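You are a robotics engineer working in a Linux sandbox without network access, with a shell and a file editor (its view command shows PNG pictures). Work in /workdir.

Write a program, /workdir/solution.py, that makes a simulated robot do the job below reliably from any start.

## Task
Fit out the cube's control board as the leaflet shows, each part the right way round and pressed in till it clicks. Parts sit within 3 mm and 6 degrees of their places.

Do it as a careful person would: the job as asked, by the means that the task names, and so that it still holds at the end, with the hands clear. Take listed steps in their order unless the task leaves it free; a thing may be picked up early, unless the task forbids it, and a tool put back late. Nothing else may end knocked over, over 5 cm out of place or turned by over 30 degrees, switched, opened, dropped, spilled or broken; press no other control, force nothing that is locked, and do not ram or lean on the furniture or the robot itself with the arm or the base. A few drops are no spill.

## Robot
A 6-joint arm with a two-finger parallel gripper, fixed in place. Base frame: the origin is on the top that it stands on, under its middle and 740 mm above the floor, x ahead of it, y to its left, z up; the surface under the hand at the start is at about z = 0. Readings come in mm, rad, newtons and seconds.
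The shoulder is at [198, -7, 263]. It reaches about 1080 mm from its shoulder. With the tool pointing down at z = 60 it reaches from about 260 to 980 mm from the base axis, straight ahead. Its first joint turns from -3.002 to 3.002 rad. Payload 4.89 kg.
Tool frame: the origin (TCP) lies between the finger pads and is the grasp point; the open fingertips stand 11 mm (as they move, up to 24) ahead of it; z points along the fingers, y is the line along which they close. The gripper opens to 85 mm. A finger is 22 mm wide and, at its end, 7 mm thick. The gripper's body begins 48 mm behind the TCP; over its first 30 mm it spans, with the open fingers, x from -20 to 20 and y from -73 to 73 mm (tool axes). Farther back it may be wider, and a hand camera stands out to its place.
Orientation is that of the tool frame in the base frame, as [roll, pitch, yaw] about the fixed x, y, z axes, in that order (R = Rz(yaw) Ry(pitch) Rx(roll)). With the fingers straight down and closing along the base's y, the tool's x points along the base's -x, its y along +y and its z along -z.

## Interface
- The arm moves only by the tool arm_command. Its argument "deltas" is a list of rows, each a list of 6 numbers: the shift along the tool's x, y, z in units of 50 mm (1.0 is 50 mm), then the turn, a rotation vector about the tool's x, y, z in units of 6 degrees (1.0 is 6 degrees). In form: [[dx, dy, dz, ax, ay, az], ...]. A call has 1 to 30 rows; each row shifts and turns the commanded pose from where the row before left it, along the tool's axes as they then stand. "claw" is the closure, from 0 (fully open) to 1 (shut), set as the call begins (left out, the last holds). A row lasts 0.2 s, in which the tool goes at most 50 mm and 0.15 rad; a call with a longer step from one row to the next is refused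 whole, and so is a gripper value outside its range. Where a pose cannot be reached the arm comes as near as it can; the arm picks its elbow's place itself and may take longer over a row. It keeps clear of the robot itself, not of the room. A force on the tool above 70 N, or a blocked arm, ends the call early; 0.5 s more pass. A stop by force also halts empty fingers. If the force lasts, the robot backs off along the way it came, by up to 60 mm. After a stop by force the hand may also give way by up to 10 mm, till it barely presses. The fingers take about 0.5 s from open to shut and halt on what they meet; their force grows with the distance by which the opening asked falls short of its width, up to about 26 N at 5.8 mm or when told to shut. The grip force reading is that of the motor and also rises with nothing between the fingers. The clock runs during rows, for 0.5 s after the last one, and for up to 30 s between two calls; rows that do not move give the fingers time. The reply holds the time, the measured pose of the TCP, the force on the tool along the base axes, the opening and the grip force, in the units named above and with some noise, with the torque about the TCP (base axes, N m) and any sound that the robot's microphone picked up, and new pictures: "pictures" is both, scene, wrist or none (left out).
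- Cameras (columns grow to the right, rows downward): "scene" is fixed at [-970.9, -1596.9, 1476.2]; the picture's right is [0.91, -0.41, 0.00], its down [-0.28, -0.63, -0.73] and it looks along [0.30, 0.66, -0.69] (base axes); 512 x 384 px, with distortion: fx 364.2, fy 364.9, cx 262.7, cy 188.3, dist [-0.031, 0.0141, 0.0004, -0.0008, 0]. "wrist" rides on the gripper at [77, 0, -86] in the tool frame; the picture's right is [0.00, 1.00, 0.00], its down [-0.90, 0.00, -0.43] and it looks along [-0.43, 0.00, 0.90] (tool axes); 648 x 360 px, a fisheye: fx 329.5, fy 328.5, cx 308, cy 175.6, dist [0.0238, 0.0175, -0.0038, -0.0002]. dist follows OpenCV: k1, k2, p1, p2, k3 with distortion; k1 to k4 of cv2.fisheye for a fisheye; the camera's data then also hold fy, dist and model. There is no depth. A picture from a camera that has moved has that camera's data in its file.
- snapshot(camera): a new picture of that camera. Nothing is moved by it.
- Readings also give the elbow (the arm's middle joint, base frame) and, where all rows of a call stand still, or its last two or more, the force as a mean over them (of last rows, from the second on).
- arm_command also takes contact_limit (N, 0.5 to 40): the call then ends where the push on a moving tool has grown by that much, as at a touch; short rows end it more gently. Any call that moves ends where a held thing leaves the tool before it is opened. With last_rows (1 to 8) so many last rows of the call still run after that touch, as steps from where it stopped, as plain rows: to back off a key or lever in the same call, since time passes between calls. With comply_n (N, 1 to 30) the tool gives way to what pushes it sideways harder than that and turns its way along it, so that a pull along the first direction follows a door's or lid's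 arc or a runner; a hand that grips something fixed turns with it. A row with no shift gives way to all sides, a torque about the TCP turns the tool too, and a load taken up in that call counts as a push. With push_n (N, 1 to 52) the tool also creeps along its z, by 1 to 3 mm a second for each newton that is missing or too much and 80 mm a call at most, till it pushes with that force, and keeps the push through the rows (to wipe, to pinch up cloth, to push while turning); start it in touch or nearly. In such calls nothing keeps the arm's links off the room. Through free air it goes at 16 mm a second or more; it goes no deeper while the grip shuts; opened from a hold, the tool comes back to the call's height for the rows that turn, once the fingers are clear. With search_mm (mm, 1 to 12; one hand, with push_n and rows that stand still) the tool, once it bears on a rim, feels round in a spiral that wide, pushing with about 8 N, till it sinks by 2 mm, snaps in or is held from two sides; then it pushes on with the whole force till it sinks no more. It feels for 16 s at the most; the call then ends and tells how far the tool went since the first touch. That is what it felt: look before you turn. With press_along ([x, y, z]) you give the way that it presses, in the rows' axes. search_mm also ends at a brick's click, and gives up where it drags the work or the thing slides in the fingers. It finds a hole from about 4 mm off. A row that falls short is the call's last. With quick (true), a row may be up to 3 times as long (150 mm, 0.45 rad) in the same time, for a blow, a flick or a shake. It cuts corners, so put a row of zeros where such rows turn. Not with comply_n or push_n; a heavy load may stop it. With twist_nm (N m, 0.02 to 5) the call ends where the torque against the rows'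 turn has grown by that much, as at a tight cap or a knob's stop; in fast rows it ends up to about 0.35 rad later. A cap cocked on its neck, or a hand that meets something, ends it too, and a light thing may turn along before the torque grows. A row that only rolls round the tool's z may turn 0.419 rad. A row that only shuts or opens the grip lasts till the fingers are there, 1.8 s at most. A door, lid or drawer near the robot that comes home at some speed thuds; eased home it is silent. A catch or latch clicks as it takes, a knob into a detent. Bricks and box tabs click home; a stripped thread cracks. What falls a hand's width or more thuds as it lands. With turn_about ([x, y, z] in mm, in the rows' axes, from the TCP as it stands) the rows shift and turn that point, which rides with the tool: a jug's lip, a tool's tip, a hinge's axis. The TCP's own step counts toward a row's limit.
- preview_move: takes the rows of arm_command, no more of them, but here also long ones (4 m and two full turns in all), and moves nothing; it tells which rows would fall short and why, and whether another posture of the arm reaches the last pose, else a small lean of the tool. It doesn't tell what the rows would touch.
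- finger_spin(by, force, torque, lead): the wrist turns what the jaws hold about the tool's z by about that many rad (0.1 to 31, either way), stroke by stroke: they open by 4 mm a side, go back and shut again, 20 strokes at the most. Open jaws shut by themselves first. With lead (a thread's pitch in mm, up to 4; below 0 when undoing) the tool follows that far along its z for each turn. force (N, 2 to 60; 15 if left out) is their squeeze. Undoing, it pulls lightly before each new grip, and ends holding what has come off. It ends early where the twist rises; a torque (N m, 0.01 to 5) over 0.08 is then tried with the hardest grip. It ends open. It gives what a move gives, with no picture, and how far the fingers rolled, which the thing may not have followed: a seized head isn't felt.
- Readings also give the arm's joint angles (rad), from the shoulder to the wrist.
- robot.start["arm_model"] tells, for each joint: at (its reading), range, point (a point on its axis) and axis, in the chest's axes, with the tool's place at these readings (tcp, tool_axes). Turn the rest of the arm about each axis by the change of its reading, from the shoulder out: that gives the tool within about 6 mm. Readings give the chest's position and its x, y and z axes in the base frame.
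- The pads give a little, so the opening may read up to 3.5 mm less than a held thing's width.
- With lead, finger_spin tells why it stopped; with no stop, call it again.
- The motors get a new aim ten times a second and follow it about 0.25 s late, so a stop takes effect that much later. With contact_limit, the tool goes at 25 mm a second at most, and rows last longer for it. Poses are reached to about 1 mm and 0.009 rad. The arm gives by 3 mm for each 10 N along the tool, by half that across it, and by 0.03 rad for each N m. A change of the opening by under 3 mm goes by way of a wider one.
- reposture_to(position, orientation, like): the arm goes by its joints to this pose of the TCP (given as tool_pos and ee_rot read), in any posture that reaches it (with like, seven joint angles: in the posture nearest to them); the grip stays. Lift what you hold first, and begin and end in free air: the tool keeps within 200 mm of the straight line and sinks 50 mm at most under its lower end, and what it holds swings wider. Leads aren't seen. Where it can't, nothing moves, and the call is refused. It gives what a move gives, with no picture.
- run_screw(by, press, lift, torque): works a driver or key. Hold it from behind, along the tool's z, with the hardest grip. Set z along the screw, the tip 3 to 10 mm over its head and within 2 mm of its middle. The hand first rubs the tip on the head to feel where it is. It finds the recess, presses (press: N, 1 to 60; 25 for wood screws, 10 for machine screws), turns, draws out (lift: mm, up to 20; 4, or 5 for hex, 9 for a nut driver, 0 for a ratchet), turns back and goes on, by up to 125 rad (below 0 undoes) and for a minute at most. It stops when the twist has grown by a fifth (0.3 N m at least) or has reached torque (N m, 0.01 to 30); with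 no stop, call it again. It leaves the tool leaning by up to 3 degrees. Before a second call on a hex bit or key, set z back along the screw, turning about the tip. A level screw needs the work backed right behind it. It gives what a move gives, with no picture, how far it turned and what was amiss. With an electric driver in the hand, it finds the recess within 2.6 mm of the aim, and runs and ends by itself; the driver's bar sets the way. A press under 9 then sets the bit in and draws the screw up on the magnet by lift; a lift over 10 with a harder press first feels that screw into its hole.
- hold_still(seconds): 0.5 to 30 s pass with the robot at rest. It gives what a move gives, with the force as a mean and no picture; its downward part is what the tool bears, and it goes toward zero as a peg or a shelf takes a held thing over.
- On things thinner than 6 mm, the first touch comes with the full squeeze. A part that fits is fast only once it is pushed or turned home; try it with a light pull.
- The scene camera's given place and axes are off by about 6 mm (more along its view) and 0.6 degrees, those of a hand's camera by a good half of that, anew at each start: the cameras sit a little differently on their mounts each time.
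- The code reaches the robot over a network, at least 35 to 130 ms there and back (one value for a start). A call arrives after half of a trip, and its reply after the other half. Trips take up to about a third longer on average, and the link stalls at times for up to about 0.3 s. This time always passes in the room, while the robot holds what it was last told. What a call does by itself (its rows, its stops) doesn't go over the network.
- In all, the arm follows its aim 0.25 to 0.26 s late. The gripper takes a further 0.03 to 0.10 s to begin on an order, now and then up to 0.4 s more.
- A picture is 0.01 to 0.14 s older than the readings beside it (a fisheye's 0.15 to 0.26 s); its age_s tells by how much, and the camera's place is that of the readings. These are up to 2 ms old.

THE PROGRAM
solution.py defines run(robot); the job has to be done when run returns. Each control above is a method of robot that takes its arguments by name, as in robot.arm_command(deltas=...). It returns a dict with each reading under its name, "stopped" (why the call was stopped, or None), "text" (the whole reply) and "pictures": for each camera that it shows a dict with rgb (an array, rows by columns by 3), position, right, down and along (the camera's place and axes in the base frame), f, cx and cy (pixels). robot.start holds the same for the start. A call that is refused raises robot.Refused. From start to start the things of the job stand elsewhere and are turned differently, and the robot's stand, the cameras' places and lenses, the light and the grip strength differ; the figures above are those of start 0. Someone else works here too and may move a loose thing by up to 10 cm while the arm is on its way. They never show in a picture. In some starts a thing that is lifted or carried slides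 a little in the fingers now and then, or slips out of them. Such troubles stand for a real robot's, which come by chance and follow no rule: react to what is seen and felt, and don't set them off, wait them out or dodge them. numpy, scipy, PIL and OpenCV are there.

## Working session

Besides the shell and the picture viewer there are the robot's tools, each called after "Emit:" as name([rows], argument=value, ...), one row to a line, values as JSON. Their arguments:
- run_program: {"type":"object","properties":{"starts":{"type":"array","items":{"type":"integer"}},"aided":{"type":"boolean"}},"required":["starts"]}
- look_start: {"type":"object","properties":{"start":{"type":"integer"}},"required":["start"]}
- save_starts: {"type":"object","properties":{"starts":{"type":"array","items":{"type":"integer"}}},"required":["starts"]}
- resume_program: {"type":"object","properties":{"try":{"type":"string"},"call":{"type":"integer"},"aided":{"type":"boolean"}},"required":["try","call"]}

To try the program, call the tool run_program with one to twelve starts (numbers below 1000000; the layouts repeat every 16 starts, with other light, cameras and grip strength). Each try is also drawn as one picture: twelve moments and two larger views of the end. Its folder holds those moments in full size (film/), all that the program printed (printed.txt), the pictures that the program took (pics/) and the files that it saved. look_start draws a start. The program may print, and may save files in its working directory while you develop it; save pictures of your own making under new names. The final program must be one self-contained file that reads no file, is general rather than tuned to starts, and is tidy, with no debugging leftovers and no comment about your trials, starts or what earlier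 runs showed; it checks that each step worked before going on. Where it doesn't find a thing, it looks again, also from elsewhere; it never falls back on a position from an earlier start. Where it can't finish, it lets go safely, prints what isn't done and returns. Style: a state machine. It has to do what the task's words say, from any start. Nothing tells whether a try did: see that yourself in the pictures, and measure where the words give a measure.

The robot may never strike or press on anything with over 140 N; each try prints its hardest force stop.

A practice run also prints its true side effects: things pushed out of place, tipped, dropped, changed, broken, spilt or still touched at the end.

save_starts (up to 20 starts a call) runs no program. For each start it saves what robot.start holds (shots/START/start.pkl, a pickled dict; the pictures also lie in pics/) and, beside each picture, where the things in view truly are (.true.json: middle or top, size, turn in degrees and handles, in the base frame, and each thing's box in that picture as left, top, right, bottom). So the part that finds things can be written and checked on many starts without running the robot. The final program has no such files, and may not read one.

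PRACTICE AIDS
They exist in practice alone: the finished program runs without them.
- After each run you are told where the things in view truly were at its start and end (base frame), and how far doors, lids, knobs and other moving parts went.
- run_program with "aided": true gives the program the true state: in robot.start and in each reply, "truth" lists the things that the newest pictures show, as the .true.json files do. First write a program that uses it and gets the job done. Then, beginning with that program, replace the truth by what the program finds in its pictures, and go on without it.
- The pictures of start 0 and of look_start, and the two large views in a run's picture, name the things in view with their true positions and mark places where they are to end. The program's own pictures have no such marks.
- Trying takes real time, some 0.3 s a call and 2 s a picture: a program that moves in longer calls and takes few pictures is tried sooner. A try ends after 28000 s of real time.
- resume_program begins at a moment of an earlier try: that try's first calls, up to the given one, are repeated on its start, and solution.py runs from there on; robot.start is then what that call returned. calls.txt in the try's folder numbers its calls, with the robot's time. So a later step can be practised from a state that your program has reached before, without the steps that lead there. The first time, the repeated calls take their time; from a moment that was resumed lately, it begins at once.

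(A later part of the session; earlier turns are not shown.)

View /workdir/pics/a.png

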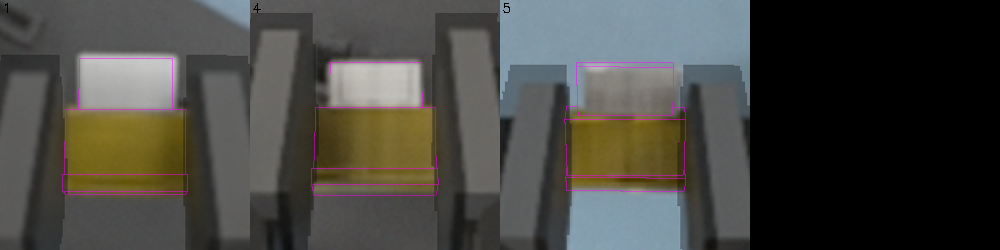

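```bash
cd /workdir && ls && wc -l src/*.py && cat build.sh
```

```text
__pycache__
build.sh
dev
pics
runs
shots
solution.py
src
start0
   131 src/10_geometry.py
   118 src/20_things.py
    43 src/25_colours.py
   131 src/30_body.py
   195 src/40_camera.py
   494 src/50_finding.py
   192 src/60_room.py
   213 src/70_grasps.py
    61 src/80_arm.py
   447 src/90_job.py
  2025 total
#!/bin/sh
# build.sh [dev-file]: dev/sol.py is the plain program; solution.py gets the dev hooks appended if given
cd /workdir; cat src/*.py > dev/sol.py; cat src/*.py $1 > solution.py; python -m py_compile solution.py
```

```bash
cd /workdir && cat src/90_job.py
```

```text
# ----------------------------------------------------------------------------- the state machine

STIFFNESS = 2.7  # N for each mm that the arm gives
MOST_SETBACKS = 16  # for one place


class Job:
    """Each state is a method that does one step, checks it and returns the next state."""

    def __init__(self, robot):
        self.arm, self.scene = Arm(robot), Scene()
        self.random = np.random.default_rng(0)
        self.overviews, self.close_ups, self.trail, self.leads = [], [], [], []
        self.setbacks, self.tight = Counter(), TIGHT
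        self.cells = self.unseen = self.place = self.part = self.plan = self.held = None
        self.to_socket, self.inspections, self.doubted = False, 0, []

    def run(self):
        state = self.orient
        while state:
            try:
                state = state()
            except (Setback, self.arm.robot.Refused) as setback:
                print(f'{state.__name__}: {setback}')
                self.setbacks[self.place] += 1
                state = self.recover if self.setbacks[self.place] < MOST_SETBACKS + 5 else self.finish

    # ---- moves that several states use

    def room(self):
        return Room(self.scene, self.arm.joints, self.part, self.tight)

    def hand(self, opening=None):
        """The outline of the hand, at its widest on the way to this opening, and of what it holds."""
        outline = hand_outline(min(round(max(self.arm.opening, opening or 0)), 85))
        return outline if self.held is None else np.vstack([outline, apply(self.held, self.part.kind.points)])

    def view(self, tools, costs):
        """Takes a picture from the best of these poses."""
        opening = 85 if self.held is None else None
        route = self.room().route_to_best(tools, costs, self.hand(opening))
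        if route is None:
            raise Setback('there is no free way to a place to look from')
        self.arm.move(route, opening=opening, look=True)
        return self.arm.picture

    def view_of(self, point, radius, distance, earlier=()):
        return self.view(*self.room().close_views(point, radius, distance, earlier))

    def approach(self, access, opening=None, look=True):
        """Goes through free air to where an access begins."""
        route = self.room().route(joints_for(shifted(*access.way[0]) @ access.tool, access.flip), self.hand(opening), self.held is not None)
        if route is None:
            raise Setback('there is no free way')
        self.arm.move(route, opening=opening, look=look)
        if self.arm.joints[4] * access.flip < 0:
            raise Setback('the wrist is bent the wrong way')

    def descend(self, access, tool, height):
        """Follows an access, ready to stop at a touch, till this high above the tool pose."""
        for shift in [*access.way[1:-2], height * UP]:
            self.trail.append(self.arm.tool)
            if self.arm.move([shifted(*shift) @ tool], step=5, limit=6):
                raise Setback('the hand met something on its way down')

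    def withdraw(self, look=False):
        """Goes straight up, and back into free air the way that the hand came."""
        trail, self.trail = self.trail[::-1], []
        rise = (trail[0] - self.arm.tool)[2, 3] if trail else CLEAR_HEIGHT - apply(self.arm.tool, self.hand())[:, 2].min()
        if trail or look or rise > 3:
            self.arm.move([shifted(z=max(rise, 0)) @ self.arm.tool] + trail, step=20, look=look)

    def lose_part(self, point):
        """Forgets where the part was, and marks the table round the point where it was last as worth a look."""
        self.scene.loose = [part for part in self.scene.loose if part is not self.part]
        self.held, self.leads, self.close_ups = None, [point * (1, 1, 0) + 15 * UP] * 3, []
        self.unseen = np.maximum(self.unseen, 4 * np.exp(-(length(self.cells[:, :2] - point[:2]) / 150) ** 2))

    def leave_part(self):
        """Notes the part as lying loose about where the hand has left it."""
        self.part.doubt, self.part.area, self.close_ups = 3, np.inf, []
        self.scene.loose = [part for part in self.scene.loose if part is not self.part] + [self.part]

    def again(self, state, cost=.5):
        """The state, unless the place has had too many tries."""
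        self.setbacks[self.place] += cost
        return state if self.setbacks[self.place] < MOST_SETBACKS else self.choose

    def overview(self):
        """Takes a picture of as much of the unseen table as can be had; None if there is nothing left to see."""
        def share_seen(picture):
            return scene.in_sight(picture, self.cells) * np.clip((680 - length(self.cells - picture.eye)) / 200, 0, .9)

        scene, arm, tools = self.scene, self.arm, []
        for cell in self.random.choice(self.cells, 1200, p=self.unseen / self.unseen.sum()):
            slant = twisted((0, 0, 0), (*self.random.normal(0, .35, 2), 0)) @ turned('z', self.random.uniform(0, 360))
            tools.append(shifted(*cell) @ slant @ POINTING_DOWN @ turned('y', 18) @ shifted(*-CAMERA[:3, 3]))
            tools[-1][:3, 3] += self.random.uniform(250, 520) * slant[:3, 2]
        room, tools = self.room(), np.array(tools)
        free = np.min([room.pose_costs(tools, flip, 85, -8) for flip in FLIPS], 0) < 4
        tools = tools[free & (apply_each(tools, hand_outline(85))[..., 2].min(1) > room.floor)][:120]
        gains = np.array([self.unseen @ share_seen(Picture(arm.picture.data, arm.lens, tool, posture_for(tool), 85)) for tool in tools])
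        if gains.max(initial=0) < 1.5:
            return None
        picture = self.view(tools, 15 * (1 - gains / gains.max()))
        self.unseen *= 1 - share_seen(picture)
        return picture

    def take_in(self, picture, lost=None):
        recheck_parts(self.scene, picture, self.part)
        spot_parts(self.scene, picture, lost)

    def follow_board(self):
        """Brings the board's pose up to date from the latest picture or, if it has been moved, from a wider view."""
        def in_hand():
            return self.part if self.held is None else Part(self.part.kind, self.arm.tool @ self.held)

        scene, views = self.scene, []
        board = track_board(scene, self.arm.picture, scene.board, in_hand())
        while board is None and len(views) < 3:
            views.append(self.view_of(scene.board[:3, 3], 100, 260, views))
            board = track_board(scene, views[-1], find_board(views[-1])[0], in_hand(), rough=True)
        if board is None:
            raise Setback('the board is not to be seen')
        before, scene.board = scene.board, board
        if length((board - before)[:3, 3]) > 4:
            scene.loose = [part for part in scene.loose if part is self.part or not scene.on_board(part.middle, 5)]

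    # ---- the states

    def orient(self):
        """Finds the table, and with it the wall, in the fixed camera's picture."""
        robot, scene = self.arm.robot, self.scene
        reply = robot.snapshot(camera='scene') if self.setbacks else robot.start
        scene.table = find_table(reply['pictures']['scene'])
        if scene.table is None:
            raise Setback('the table is not to be seen')
        cells = square(scene.table[:3, 3], 720, 20, 8).reshape(-1, 3)
        self.cells = cells[scene.on_table(cells, 20) & (STAND.gaps(cells + 76 * UP) > -10)]
        self.unseen = np.where(scene.on_table(self.cells, 90), 1, .3)
        return self.survey

    def survey(self):
        """Looks over the table from high up till the board and the leaflet are known."""
        scene, picture = self.scene, self.overview()
        if picture is None or len(self.overviews) > 20:
            self.unseen[:] = 1
            raise Setback('the board or the leaflet is not to be seen')
        self.overviews.append((picture, *find_board(picture)))
        pictures, boards, scores = zip(*self.overviews)
        if self.unseen.mean() > .16 and len(pictures) < 6 or max(scores) < .5:
            return self.survey
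        scene.board, scene.leaflet = boards[np.argmax(scores)], find_leaflet(scene, pictures)
        return self.survey if scene.leaflet is None else self.calibrate

    def calibrate(self):
        """Looks at the board from four sides to learn how the camera sits, then takes stock of the table."""
        scene, pictures = self.scene, []
        for x, y in ((-50, 10), (50, -10), (-50, -10), (50, 10)):
            pictures.append(self.view_of(apply(scene.board, (x, y, BOARD_TOP)), 60, 185, pictures))
        board = calibrate_lens(scene, pictures)
        if board is None:
            scene.board = find_board(pictures[-1])[0]
            raise Setback('the views of the board do not agree')
        overviews = [picture for picture, _, _ in self.overviews]
        scene.board, leaflet, holder = board, find_leaflet(scene, overviews + pictures), find_holder(scene, overviews)
        if leaflet is not None:
            scene.leaflet = leaflet
        if holder is not None:
            pictures.append(self.view_of(holder[:3, 3], 50, 250))
            scene.holder = fit_holder(holder, pictures[-1])
        for picture in overviews + pictures:
            self.take_in(picture)
        return self.choose

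    def choose(self):
        """Takes the next place of the leaflet's order, and a part for it."""
        def drawback(part):
            return (30 * self.setbacks[part] + 200 * max(.45 - part.quality, 0)
                    - scene.room_round(part) - 90 * scene.on_board(part.middle))

        scene, self.part = self.scene, None
        self.place = next((place for place in PLACES if place not in scene.filled and self.setbacks[place] < MOST_SETBACKS), None)
        if self.place is None:
            return self.inspect
        parts = [part for part in scene.loose if part.kind is self.place.kind]
        if self.leads or not parts:
            return self.search
        self.part, self.close_ups = min(parts, key=drawback), []
        return self.look

    def search(self):
        """Looks for a part of the wanted kind: first where one was lost, then wherever the table is least known."""
        kind, known = self.place.kind, list(self.scene.loose)
        if self.leads:
            lead = self.leads.pop()
            picture = self.view_of(lead, 50, 240, self.close_ups)
            self.close_ups.append(picture)
            if self.scene.on_board(lead, 20):
                self.follow_board()
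        else:
            picture = self.overview()
        if picture is None or self.unseen.mean() < .01 and not self.leads:
            self.unseen[:], self.leads = 1, [apply(self.scene.board, (x, 0, BOARD_TOP)) for x in (-70, 70, -70, 70)]
            self.setbacks[self.place] += 3
        if picture is None:
            raise Setback(f'no {kind.name} is to be seen')
        self.take_in(picture, kind)
        if any(part.kind is kind and all(length(part.middle - other.middle) > 8 for other in known) for part in self.scene.loose):
            self.leads = []
        return self.choose

    def look(self):
        """Sees from close by how the part lies; from three sides, unless it lies free on the table."""
        scene, part = self.scene, self.part
        self.close_ups.append(self.view_of(part.middle, part.kind.shape.radius, 175, self.close_ups))
        if scene.on_board(part.middle, 20):
            self.follow_board()
        if not self.locate() and len(self.close_ups) < 3:
            return self.look
        place = scene.socket_holding(part)
        if place and not part.jammed:
            self.place = place
            scene.loose.remove(part)
            return self.press
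        return self.make_plan

    def locate(self):
        """Fits the part to its close-ups and tells whether it lies free; one that isn't there any more is forgotten."""
        scene, part, self.close_ups = self.scene, self.part, self.close_ups[-4:]
        found, picture = locate_part(scene, part, self.close_ups), self.close_ups[-1]
        if found.quality > .15:
            part.pose, part.doubt, part.quality, part.area = found.pose, found.doubt, found.quality, found.area
        else:
            self.lose_part(part.middle)
        self.take_in(picture)
        if part not in scene.loose:
            raise Setback(f'the {part.kind.name} is not where it was seen')
        return scene.lies_free(found, part)

    def make_plan(self):
        self.plan, self.to_socket = plan_transfer(self.room(), self.part, self.place)
        return self.nudge if self.plan is NO_PLAN or self.setbacks[self.part] % 4 == 3 else self.pick

    def nudge(self):
        """Pushes a part that can't be grasped to where the fingers have room."""
        arm, part = self.arm, self.part
        access, push = plan_nudge(self.room(), part, self.random)
        if access is NO_ACCESS:
            self.setbacks[self.place] += 2
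            raise Setback(f'the {part.kind.name} cannot be reached where it lies')
        self.setbacks[part] = 0
        self.approach(access, 0, look=False)
        self.descend(access, access.tool, 0)
        arm.move([shifted(*push) @ access.tool], step=2, limit=2.5)
        part.pose = shifted(*(arm.tool - access.tool)[:2, 3] * .8) @ part.pose
        self.leave_part()
        arm.move([access.tool], step=8)
        self.withdraw()
        return self.again(self.look, 1)

    def pick(self):
        arm, part, grasp, access = self.arm, self.part, self.plan.grasp, self.plan.pick
        self.approach(access, access.opening)
        planned = part.pose
        if not still_there(self.scene, part, arm.picture, 4):
            self.close_ups = []
            return self.again(self.look)
        self.close_ups.append(arm.picture)
        self.locate()
        if not same_pose(part.kind, part.pose, planned, 2, 5):
            return self.again(self.make_plan)
        tool = part.pose @ inverse(planned) @ access.tool
        self.descend(access, tool, 4)
        if grasp.height or apply(part.pose, part.kind.points)[:, 2].min() > 1:
            arm.move([tool], step=1.2, limit=3)
        else:
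            arm.move([shifted(z=-2) @ tool], step=.6, limit=2)
        if abs(arm.tool - tool)[2, 3] > 2:
            raise Setback('the fingers did not get down beside the part')
        arm.move([], opening=0)
        if not -3.5 < arm.opening - grasp.width < 1.8:
            arm.move([], opening=max(access.opening, arm.opening + 4))
            raise Setback('the fingers did not close on the part')
        self.scene.loose.remove(part)
        self.held, part.jammed, arm.latched = between_pads(part.kind, inverse(arm.tool) @ part.pose), False, False
        self.withdraw()
        self.check_hold()
        return self.carry if self.to_socket else self.set_down

    def check_hold(self):
        if self.arm.opening < self.plan.grasp.width - 3.5:
            raise Setback('the part has left the fingers')

    def grasp_now(self):
        return self.plan.grasp._replace(tool=inverse(self.held))

    def carry(self):
        """Brings the part over its socket, and sees whether the board and the part are still where they were."""
        scene, kind = self.scene, self.part.kind
        for _ in range(4):
            planned = scene.seated_pose(self.place)
            self.approach(self.plan.drop)
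            self.check_hold()
            picture, slide = self.arm.picture, slide_in_hand(kind, self.held, self.arm.picture)
            self.held = self.held @ shifted(z=-slide)
            if slide > 5:
                raise Setback('the part has slid too far in the fingers')
            self.follow_board()
            if picture is self.arm.picture and same_pose(kind, planned, scene.seated_pose(self.place), 4, 3):
                return self.insert
            self.plan = self.plan._replace(drop=socket_site(self.room(), self.place).access(self.plan.grasp, self.plan.drop.flip))
            if self.plan.drop is NO_ACCESS:
                break
        raise Setback('the socket cannot be reached with the part held like this')

    def insert(self):
        """Feels for the socket's mouth with light strokes, each where it is likeliest to be, and pushes the part in."""
        arm, kind, access = self.arm, self.part.kind, self.plan.drop
        rim = shifted(z=kind.travel) @ self.scene.seated_pose(self.place)
        at_rim = min((rim @ turn @ inverse(self.held) for turn in kind.turns), key=lambda tool: angle_between(tool, access.tool))
        self.descend(access, at_rim, 4)
        offsets, force = square((0, 0), 2.5, .25, 0).reshape(-1, 3), 12 if kind.stiff else 8
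        belief, fits = (1 + length(offsets) ** 2) ** -2, np.exp(-(cdist(offsets, offsets) / .7) ** 2)
        for _ in range(8):
            aim = shifted(*offsets[(fits @ belief).argmax()]) @ at_rim
            arm.move([shifted(z=1.5) @ aim, shifted(z=1 - kind.travel - force / STIFFNESS) @ aim], step=1, limit=force)
            depth = (at_rim - arm.tool)[2, 3]
            if arm.latched or depth > 3.5:
                return self.release
            belief *= 1 - .9 * np.exp(-(length((offsets - (arm.tool - at_rim)[:3, 3])[:, :2]) / .7) ** 2)
            arm.shift(UP * (max(depth, 0) + 1.5 + arm.force[2] / STIFFNESS))
        raise Setback(f'the {kind.name} does not enter its socket')

    def let_go(self, opening):
        """Takes the load off the fingers and opens them."""
        arm = self.arm
        if arm.force[2] > 4:
            arm.shift(UP * (arm.force[2] - 2.5) / STIFFNESS)
        self.part.pose, self.held = arm.tool @ self.held, None
        arm.move([], opening=opening)

    def release(self):
        self.let_go(self.plan.drop.opening)
        self.withdraw(look=not self.arm.latched)
        if not self.arm.latched and not stands_in_socket(self.scene, self.place, self.arm.picture):
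            raise Setback(f'the {self.part.kind.name} does not stand in its socket')
        return self.tick_off if self.arm.latched else self.press

    def set_down(self):
        """Lays the part on the table, where it can be grasped anew."""
        arm, part, access = self.arm, self.part, self.plan.drop
        if self.to_socket:
            access = plan_set_down(self.room(), part.kind, self.grasp_now())
        if access is NO_ACCESS:
            raise Setback('there is no spot to lay the part on')
        self.to_socket = True
        self.approach(access, look=False)
        self.descend(access, access.tool, 8)
        arm.move([shifted(z=-5) @ access.tool], step=.6, limit=2)
        self.let_go(access.opening)
        self.leave_part()
        self.withdraw()
        return self.again(self.look)

    def press(self):
        """Feels that the part is in its socket, and presses it home with the shut fingertips, no harder than it takes."""
        arm, kind, access = self.arm, self.place.kind, plan_press(self.room(), self.place)
        if access is NO_ACCESS:
            raise Setback('there is no room to press the part home')
        self.approach(access, 0, look=False)
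        self.part.jammed, arm.latched = True, False
        self.descend(access, access.tool, kind.travel + 1)
        for force in (4, 36, 40, 40) if kind.stiff else (3, 12, 20, 30):
            arm.move([shifted(z=-force / STIFFNESS - 2) @ access.tool], step=1.2, limit=force)
            height = (arm.tool - access.tool)[2, 3]
            if arm.latched or not -2.5 < height < kind.travel - .5:
                break
        self.withdraw()
        if not arm.latched and not -2.5 < height < .7:
            raise Setback(f'the {kind.name} does not click home')
        return self.tick_off

    def tick_off(self):
        self.scene.filled.add(self.place)
        print(f'The {self.place.kind.name} is in.')
        return self.choose

    def recover(self):
        """Gets the hand empty and into free air, and keeps track of the part."""
        arm, scene = self.arm, self.scene
        self.setbacks[self.part] += self.part is not None
        if arm.fell_short:
            self.tight = min(self.tight + 4, ROOMY)
        if self.held is not None:
            arm.move([])
            if arm.latched:
                return self.release
            if arm.opening < 3:
                self.lose_part((arm.tool @ self.held)[:3, 3])
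        elif self.part and self.part not in scene.loose and not self.leads:
            self.leave_part()
        self.withdraw()
        if self.held is not None:
            return self.set_down
        if scene.table is None:
            return self.orient
        return self.survey if scene.leaflet is None else self.choose if arm.lens.any() else self.calibrate

    def inspect(self):
        """Looks over the board once more; a part that may have come loose is pressed again."""
        scene, pictures = self.scene, []
        self.inspections += 1
        if self.inspections == 1:
            for x in (-60, 60, -60, 60):
                pictures.append(self.view_of(apply(scene.board, (x, 0, BOARD_TOP)), 70, 230, pictures))
                self.follow_board()
            for place in scene.filled:
                corners = apply(scene.seated_pose(place), place.kind.shape.corners)
                verdicts = [stands_in_socket(scene, place, picture) for picture in pictures if picture.shows(corners).all()]
                if verdicts and not any(verdicts) or self.arm.clicks < len(scene.filled):
                    self.doubted.append(place)
        if not self.doubted:
            return self.finish
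        self.place = self.doubted.pop()
        self.part = Part(self.place.kind, scene.seated_pose(self.place))
        scene.filled.remove(self.place)
        return self.press

    def finish(self):
        """Lets go of whatever is still held, lifts the hand clear and tells what isn't done."""
        arm = self.arm
        try:
            if self.held is not None:
                arm.shift(-UP * (apply(arm.tool, self.hand())[:, 2].min() + 3), step=3, limit=3)
                self.let_go(arm.opening + 8)
            self.withdraw()
        except (Setback, arm.robot.Refused) as setback:
            print(f'finish: {setback}')
        left = [place.kind.name for place in PLACES if place not in self.scene.filled]
        print('Not fitted: ' + ', '.join(left) if left else 'The board is fitted out.')


def run(robot):
    Job(robot).run()
```

```bash
cd /workdir && ./build.sh dev/hook.py && cat dev/hook.py && cat src/80_arm.py src/70_grasps.py
```

```text
# ---- dev hooks
import pickle, time, traceback
LOG = []
def dprint(*a):
    open('dev.txt', 'a').write(' '.join(map(str, a)) + '\n')
def pz(T): return np.r_[T[:3, 3], np.degrees(Rotation.from_matrix(T[:3, :3]).as_rotvec())].round(1).tolist()
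class Spy:
    def __init__(s, r): s.r = r; s.start = r.start; s.Refused = r.Refused; s.keep(r.start, {})
    def keep(s, o, k):
        LOG.append(dict(o, args=k, pictures={c: {a: b for a, b in p.items() if a != 'rgb'} | {'png': cv2.imencode('.png', p['rgb'])[1]} for c, p in o['pictures'].items()}))
        dprint('   ', len(LOG) - 1, o['t'], len(k.get('deltas', [])), 'L%g' % k['contact_limit'] if 'contact_limit' in k else '', o['tool_pos'], o.get('mean force', o['ft_force']), 'w', o['grip_width'], 'PIC' if o['pictures'] else '', (o['stopped'] or '')[:17 if 'as was asked' in (o['stopped'] or '') else 150], o.get('heard', ''), [v for a, v in o.items() if a.startswith('out of') or 'search_mm' in k and isinstance(v, str) and a not in ('text', 'heard', 'stopped') and 'joints' not in a] or '')
        return o
    def __getattr__(s, n): return lambda **k: s.keep(getattr(s.r, n)(**k), k)
STATES = []
STRESS = []; STRESS_BOARDS = [(480, 300), (330, -394)]; DROPPED = set(); real_carry = Job.carry
def carry(self):
    if not STRESS or self.place in DROPPED: return real_carry(self)
    DROPPED.add(self.place); d = self.plan.drop; way = turned('z', self.random.uniform(0, 360))[:3, 0]; off = way * self.random.uniform(35, 75) + 4 * UP
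    self.approach(d._replace(tool=shifted(*off) @ d.tool), look=False)
    self.arm.shift(-way * 40, step=20, opening=self.arm.opening + 14); self.arm.shift(UP * 15); self.arm.move([], opening=0)
    raise Setback('STRESS drop')
Job.carry = carry
def spy_state(name):
    f = getattr(Job, name)
    @functools.wraps(f)
    def g(self):
        sc = self.scene
        if LOG[-1]['t'] > TMAX or time.process_time() > TMAX / 2: raise SystemError('time')
        dprint('==', name, self.place and (PLACES.index(self.place), self.place.kind.name), 'call', len(LOG) - 1, 'cpu', round(time.process_time()))
        STATES.append(dict(name=name, call=len(LOG) - 1, lens=self.arm.lens.copy(), table=sc.table, board=sc.board, holder=sc.holder, leaflet=sc.leaflet, held=self.held, joints=self.arm.joints,
                           loose=[(KINDS.index(p.kind), p.pose, p.doubt, p.quality, p.area) for p in sc.loose], filled=[PLACES.index(p) for p in sc.filled],
                           place=self.place and PLACES.index(self.place), part=self.part and (KINDS.index(self.part.kind), self.part.pose), pi=sc.loose.index(self.part) if self.part in sc.loose else None))
        try: r = f(self)
        except Setback as e: dprint('SETBACK', name, e); raise
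        if name == 'make_plan':
            p = self.plan; dprint('plan', 'direct' if self.to_socket else 'STAGE', round(p.cost, 1), 'flip', p.pick.flip, 'lean', lean_of(p.pick.tool).round(), lean_of(p.drop.tool).round(), 'w', p.grasp.width, 'h', p.grasp.height, 'open', p.pick.opening, p.drop.opening, 'way', len(p.pick.way), len(p.drop.way))
        if name == 'calibrate': dprint('lens', self.arm.lens.round(2), 'board', pz(sc.board), 'leaflet', pz(sc.leaflet), 'holder', sc.holder is not None and pz(sc.holder), 'n', len(sc.loose), 'missing', [k.name for k in KINDS if sc.missing(k)])
        return r
    setattr(Job, name, g)
for n in 'orient survey calibrate choose search look make_plan pick carry insert release set_down nudge press recover inspect finish'.split(): spy_state(n)
def spy_fn(name, fmt):
    f = globals()[name]
    def g(*a, **k):
        r = f(*a, **k); dprint('  ', name, None if r is None else fmt(r, *a)); return r
    globals()[name] = g
spy_fn('locate_part', lambda r, sc, part, P: (r.middle.round(1).tolist(), round(yaw_of(r.pose), 1), 'tilt', round(180 - lean_of(r.pose)), 'q', round(float(r.quality), 2), len(P)))
spy_fn('track_board', lambda r, sc, p, b, *a: pz(inverse(b) @ r))
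spy_fn('slide_in_hand', lambda r, *a: r)
spy_fn('plan_nudge', lambda r, *a: r[1])
spy_fn('stands_in_socket', lambda r, *a: r)
ONLY = None; TMAX = 2200; MOST_SETBACKS = 8; T0 = time.time(); real_print = print
def print(*a): dprint('PRINT', *a)
def run(robot):
    np.set_printoptions(legacy='1.25', suppress=True, linewidth=200)
    job = Job(Spy(robot))
    STRESS.extend(1 for t in robot.start.get('truth', []) if t['name'] == 'control board' and any(length(np.subtract(t['centre'][:2], b)) < 5 for b in STRESS_BOARDS))
    if STRESS: globals().update(TMAX=3000)
    if ONLY:
        for i, p in enumerate(PLACES):
            if i not in ONLY: job.setbacks[p] = 99
    try: job.run()
    except Exception: real_print(traceback.format_exc()[-400:])
    real_print('open', [i for i, p in enumerate(PLACES) if p not in job.scene.filled], 'real', round(time.time() - T0), 'calls', len(LOG), 't', LOG[-1]['t'], 'cpu', round(time.process_time()))
    pickle.dump(LOG, open('log.pkl', 'wb')); pickle.dump(STATES, open('states.pkl', 'wb'))


# ------------------------------------------------------------------------------ moving the arm

class Setback(Exception):
    """A step didn't have the effect that it should have had."""


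class Arm:
    """The robot's controls and its latest readings."""

    def __init__(self, robot):
        self.robot, self.lens, self.latched, self.clicks = robot, np.zeros(10), False, 0
        self.read(robot.start)

    def read(self, reply):
        self.tool = shifted(*reply['tool_pos'])
        self.tool[:3, :3] = Rotation.from_euler('xyz', reply['ee_rot']).as_matrix()
        readings = np.delete(reply['joint angles'], 2)
        joints = joints_for(self.tool, np.sign(readings[4]))
        self.joints = joints if abs(joints - readings).max() < .1 else readings
        self.opening, self.force = reply['grip_width'], np.array(reply.get('mean force', reply['ft_force']))
        self.stopped, self.fell_short = reply['stopped'], any(key.startswith('out of reach') for key in reply)
        heard = str(reply.get('heard', ''))
        if 'snap' in heard or 'pop' in heard:
            self.latched = heard.rfind('snap') > heard.rfind('pop')
            self.clicks += heard.count('snap') - heard.count('pop')
        if 'wrist' in reply['pictures']:
            self.picture = Picture(reply['pictures']['wrist'], self.lens, self.tool, self.joints, self.opening)

    def rows_along(self, tools, step):
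        rows, here = [], self.tool
        for tool in tools:
            change, here = inverse(here) @ tool, tool
            turn = Rotation.from_matrix(change[:3, :3]).as_rotvec()
            count = int(max(length(change[:3, 3]) / step, length(turn) / .148)) + 1
            for i in range(count):
                shift = Rotation.from_rotvec(-turn * i / count).apply(change[:3, 3])
                rows.append((np.r_[shift / 50, np.degrees(turn) / 6] / count).tolist())
        return rows

    def move(self, tools, step=48., limit=None, opening=None, look=False):
        """Goes through these poses, step mm to a row. With a limit (N) it stops at a touch, and tells whether it did."""
        tools, options = list(tools), {}
        if limit:
            options['contact_limit'] = float(limit)
        if opening is not None:
            options['claw'] = float(np.clip(1 - opening / 85, 0, 1))
        while True:
            count = max(n for n in range(min(len(tools), 28) + 1) if len(self.rows_along(tools[:n], step)) <= 28)
            rows, tools = self.rows_along(tools[:max(count, 1)], step)[:28], tools[count:]
            if not tools and (look or not rows):
                rows += [[0.] * 6] * 2
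            self.read(self.robot.arm_command(deltas=rows, pictures='wrist' if look and not tools else 'none', **options))
            if self.fell_short or self.stopped and not (limit and 'as much as was asked' in self.stopped):
                raise Setback(self.stopped or 'the arm fell short of a pose')
            if self.stopped or not tools:
                return bool(self.stopped)

    def shift(self, vector, **options):
        return self.move([shifted(*vector) @ self.tool], **options)


# ------------------------------------------------------------------------------ choosing grasps

Grasp = namedtuple('Grasp', 'cost tool width height')  # tool: in the part's frame; height: of the pads over its rest
Plan = namedtuple('Plan', 'cost grasp pick drop')
NO_PLAN = Plan(np.inf, None, None, None)
PICK_PLAYS, DROP_PLAYS = (14, 8, 5), (7, 4)
PAD_HALF_WIDTH = 11.


@functools.lru_cache(maxsize=None)
def grasps_for(kind, up):
    """The grasps of a part that has this direction of its own upward: a list for each direction of the hand."""
    up, low, high = unit(np.array(up)), kind.shape.low[0], kind.shape.high[0]
    centre, groups = (low + high) / 2, []
    rest = (kind.shape.corners @ up).min()
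    top = (kind.shape.corners[0] @ up).max() - rest
    heights, offsets = np.meshgrid(np.arange(2.5, top - 2, 2) if top > 7.5 else [0.], np.arange(-24, 24.1), indexing='ij')
    for axis, side, lean in itertools.product((0, 1), (1, -1), range(-60, 61, 5)):
        closing = side * np.eye(3)[axis]
        if abs(closing @ up) > (.1 if kind.body.round and abs(up[2]) < .5 else .75):
            continue
        half = (high - low) / 2 * (UP if kind.body.round else 1 - abs(closing))
        face = surface_points(Solid(None, False, -half, half), 1.)
        normal = unit(up - closing * (closing @ up))
        across = np.cross(normal, closing)
        axes = np.c_[across, closing, -normal] @ turned('y', lean)[:3, :3]
        width = round(high[axis] - low[axis], 1)
        dip = PAD_HALF_WIDTH * abs(axes[:, 0] @ up) + (width / 2 + 11) * abs(closing @ up)
        tips = ((rest + heights + dip - centre @ up) / (normal @ up))[..., None] * normal + offsets[..., None] * across
        on_pad = (face - tips[..., None, :]) @ axes
        inside = np.minimum(PAD_HALF_WIDTH - abs(on_pad[..., 0]), -on_pad[..., 2])
        bite, shares = inside.max(-1), (inside > 0) / np.maximum((inside > 0).sum(-1, keepdims=True), 1)
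        middle = shares @ face
        spread = shares @ np.square(face).sum(1) - np.square(middle).sum(-1)
        costs = 9 / np.maximum(bite, .1) ** 2 + 6 / (spread + .1) + (length((middle + centre)[..., :2]) / (2 + length(half[:2]) / 4)) ** 2
        costs += np.where(bite > 2.4, .5 / (1 + heights) + (offsets / 30) ** 2, np.inf)
        group = []
        for i, best in enumerate(costs.argmin(1)):
            for j in best + np.array((0, -2, 2, -4, 4) if top <= 7.5 else (0, -3, 3, -7, 7)):
                if 0 <= j < costs.shape[1] and costs[i, j] < 6:
                    tool = shifted(*centre + tips[i, j] - fingertip(width) * axes[:, 2])
                    tool[:3, :3] = axes
                    group.append(Grasp(costs[i, j], tool, width, heights[i, j]))
        if group:
            groups.append(sorted(group, key=lambda grasp: grasp.cost))
    return groups


def grasps_at(kind, pose):
    return grasps_for(kind, tuple(pose[2, :3].round(2)))


class Site:
    """The poses that a part may have at one spot, each with its cost, and how the hand gets at them."""

    def __init__(self, room, kind, poses, plays, extras=0., straight=4.):
        self.room, self.kind, self.poses, self.plays, self.straight = room, kind, np.array(poses), plays, straight
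        self.extras = extras + np.zeros(len(poses))
        self.estimates, self.accesses = {}, {}

    def estimate(self, groups, flip):
        """Roughly the least cost for each pose and each direction of the hand."""
        if (id(groups), flip) not in self.estimates:
            tools = self.poses[:, None] @ np.array([group[0].tool for group in groups])
            width = min(group[0].width for group in groups)
            self.estimates[id(groups), flip] = self.room.pose_costs(tools, flip, width, 8) + self.extras[:, None]
        return self.estimates[id(groups), flip]

    def access(self, grasp, flip, estimates=None):
        if (id(grasp), flip) not in self.accesses:
            best, load = NO_ACCESS, apply(inverse(grasp.tool), self.kind.points)
            if estimates is None:
                estimates = self.room.pose_costs(self.poses @ grasp.tool, flip, grasp.width) + self.extras
            for index in np.argsort(estimates):
                if estimates[index] + .2 < best.cost:
                    pose = self.poses[index]
                    level = apply(pose, self.kind.shape.corners)[..., 2].min()
                    access = self.room.access(pose @ grasp.tool, flip, grasp.width, self.plays, level, load, self.straight)
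                    best = min(best, access._replace(cost=access.cost + self.extras[index]), key=lambda option: option.cost)
            self.accesses[id(grasp), flip] = best
        return self.accesses[id(grasp), flip]


def lying_site(room, kind, pose):
    turns = kind.turns if kind.body.round and abs(pose[2, 2]) > .99 else kind.turns[:1]
    return Site(room, kind, [pose @ turn for turn in turns[:3]], PICK_PLAYS)


def socket_site(room, place):
    """The part pushed home in its socket or, where the fingers have no room for that, most of the way."""
    kind, seated = place.kind, room.scene.seated_pose(place)
    shorts, extras = ((3,), (0,)) if kind.stiff else ((0, 3), (0, 1.5))
    poses = [shifted(z=short) @ seated @ turn for short in shorts for turn in kind.turns]
    return Site(room, kind, poses, DROP_PLAYS, np.repeat(extras, len(kind.turns)), kind.travel + 2)


def best_transfer(source, target, limit=np.inf):
    """The cheapest plan to take a part from one site to another in one grasp."""
    groups, best, options = grasps_at(source.kind, source.poses[0]), NO_PLAN, []
    for flip in FLIPS if groups else ():
        here, there = source.estimate(groups, flip), target.estimate(groups, flip)
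        options += [(here[:, i].min() + there[:, i].min() + grasp.cost, grasp, flip, here[:, i], there[:, i])
                    for i in np.flatnonzero(here.min(0) + there.min(0) < limit) for grasp in groups[i]]
    for estimate, grasp, flip, here, there in sorted(options, key=lambda option: option[0]):
        if estimate + .4 > min(best.cost, limit):
            break
        known, its = (source, here) if len(source.accesses) > len(target.accesses) else (target, there)
        if estimate - its.min() + known.access(grasp, flip, its).cost < min(best.cost, limit):
            pick, drop = source.access(grasp, flip, here), target.access(grasp, flip, there)
            best = min(best, Plan(grasp.cost + pick.cost + drop.cost, grasp, pick, drop), key=lambda plan: plan.cost)
    return best


def free_spots(room, near, count):
    """Points of the bare table where a part can be set down and taken up again with ease."""
    points = square(room.scene.table[:3, 3], 720, 20, 8).reshape(-1, 3)
    costs = (55 / np.maximum(room.elbow_room(points), 1)) ** 2 + length(points - near) / 600
    costs += ((length(points[:, :2] - SHOULDER[:2]) - 540) / 200) ** 2
    spots = []
    for _ in range(count):
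        spots.append(points[costs.argmin()] * (1, 1, 0))
        costs[length(points - spots[-1]) < 110] = np.inf
    return spots


def lifting_cost(room, kind, pose):
    site = lying_site(room, kind, pose)
    return best_transfer(site, site).cost


def plan_transfer(room, part, place):
    """A plan for the part, and whether it ends in the socket or only where a better grasp can be had."""
    kind = part.kind
    source, socket = lying_site(room, kind, part.pose), socket_site(room, place)
    direct = best_transfer(source, socket)
    best, least = None, direct.cost - 2
    same = [rest for rest in kind.rests if any((rest @ turn)[2, :3] @ part.pose[2, :3] > .98 for turn in kind.turns)]
    steady = [rest for rest in kind.rests if not (kind.top_heavy and abs(rest[2, 2]) > .9)]
    liftable = least < np.inf or lifting_cost(room, kind, part.pose) < np.inf
    spots = free_spots(room, (part.middle + socket.poses[0, :3, 3]) / 2, 3) if least > 2.5 and liftable else []
    for rest in sorted(steady, key=lambda rest: -rest[2, 2] - .5 * any(rest is other for other in same)):
        detour = 60 - 10 * rest[2, 2] if rest[2, 2] > part.pose[2, 2] + .3 else np.inf
        for spot, yaw in itertools.product(spots, range(0, 360, 30)):
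            stage = lying_site(room, kind, flat_pose(*spot[:2], yaw) @ rest)
            onward = min(best_transfer(stage, socket, least - 1).cost, detour)
            plan = best_transfer(source, stage, least - onward) if onward < least else NO_PLAN
            if plan.cost + onward < least:
                best, least = plan, plan.cost + onward
        if least < 16:
            break
    return (best, False) if best else (direct, True)


def plan_set_down(room, kind, grasp):
    """The access to a free spot where the held part can be laid down as nearly as possible the way it is held."""
    held = tool_pose(room.joints) @ inverse(grasp.tool)
    rests = [rest @ turn for rest in kind.rests for turn in kind.turns[:2]]
    poses = [flat_pose(*spot[:2], yaw) @ rest for spot in free_spots(room, held[:3, 3], 3) for yaw in range(0, 360, 30) for rest in rests]
    extras = np.array([3. * (kind.top_heavy and abs(pose[2, 2]) > .9) + 1 - pose[2, 2] for pose in poses])
    site = Site(room, kind, poses + [shifted(z=4) @ pose for pose in poses], DROP_PLAYS, np.r_[extras, extras + 3])
    return site.access(grasp, np.sign(room.joints[4]))


def pointing_at(room, point):
    """Poses of the shut hand whose lowest spot is at a point, as (cost, tool, flip), the cheapest first."""
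    tools = hand_directions((15, 30, 45, 60), 30)
    corners = apply_each(tools, np.array([(x, y, fingertip(0)) for x in (-PAD_HALF_WIDTH, PAD_HALF_WIDTH) for y in (-7.5, 7.5)]))
    lowest = corners[..., 2:] < corners[..., 2:].min(1, keepdims=True) + .01
    tools[:, :3, 3] = point - (corners * lowest).sum(1) / lowest.sum(1)
    options = []
    for flip in FLIPS:
        travel = np.nan_to_num(abs(joints_for(tools, flip) - room.joints).sum(1)) / 8
        options += zip(room.pose_costs(tools, flip, 0) + travel, tools, [flip] * len(tools))
    return sorted((option for option in options if option[0] < np.inf), key=lambda option: option[0])


def plan_press(room, place):
    """The access for the shut fingertips to the crown of a part in its socket."""
    kind, seated, best = place.kind, room.scene.seated_pose(place), NO_ACCESS
    crown = apply(seated, kind.crown)
    taller = [solid for solid in kind.shape.solids if solid.high[2] > kind.crown[2] + .5]
    for cost, tool, flip in pointing_at(room, crown):
        if cost < best.cost and not (taller and Shape(*taller).gaps(apply(inverse(seated) @ tool, hand_balls(0)[0])).min() < 1.5):
            access = room.access(tool, flip, 0, (.1,), crown[2])
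            best = min(best, access._replace(cost=max(access.cost, cost)), key=lambda option: option.cost)
    return best


def plan_nudge(room, part, random):
    """The access for the shut fingertips beside a part, and the shift that pushes it to where it has more room."""
    points, options = apply(part.pose, part.kind.points), []
    level, top = points[:, 2].min(), points[:, 2].max()
    raised, no_room = points + 2 * UP, np.zeros(len(points))
    least = min(room.things_gap(raised, no_room), 1) - .7
    for side, far in itertools.product(range(0, 360, 20), (10, 18, 30, 60)):
        push = far * turned('z', side)[:3, 0]
        if all(room.things_gap(raised + share * push, no_room) > least for share in np.linspace(0, 1, far // 3)):
            cost = min(lifting_cost(room, part.kind, shifted(*push) @ part.pose) + far / 20, 30 - far / 10)
            options.append((cost + random.normal(0, .1 * cost), push))
    hand = hand_balls(0)[0]
    for _, push in sorted(options, key=lambda option: option[0])[:25]:
        behind = part.middle + ((points - part.middle) @ unit(push)).min() * unit(push)
        for height in np.arange(level + 2, max(top - 1.5, level + 2.1), 4)[:3]:
            for _, tool, flip in pointing_at(room, behind * (1, 1, 0) + height * UP)[:120]:
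                for _ in range(4):
                    gap = min(part.gap(apply(tool, hand) + rise * UP).min() for rise in (0, 5))
                    tool = shifted(*-max(2.5 - gap, 0) * unit(push)) @ tool
                ways = [room.access(shifted(*share * push) @ tool, flip, 0, (.1,), level) for share in (0, .33, .67, 1) if gap > 1.5]
                if ways and max(way.cost for way in ways) < np.inf:
                    return ways[0], push
    return NO_ACCESS, None
```

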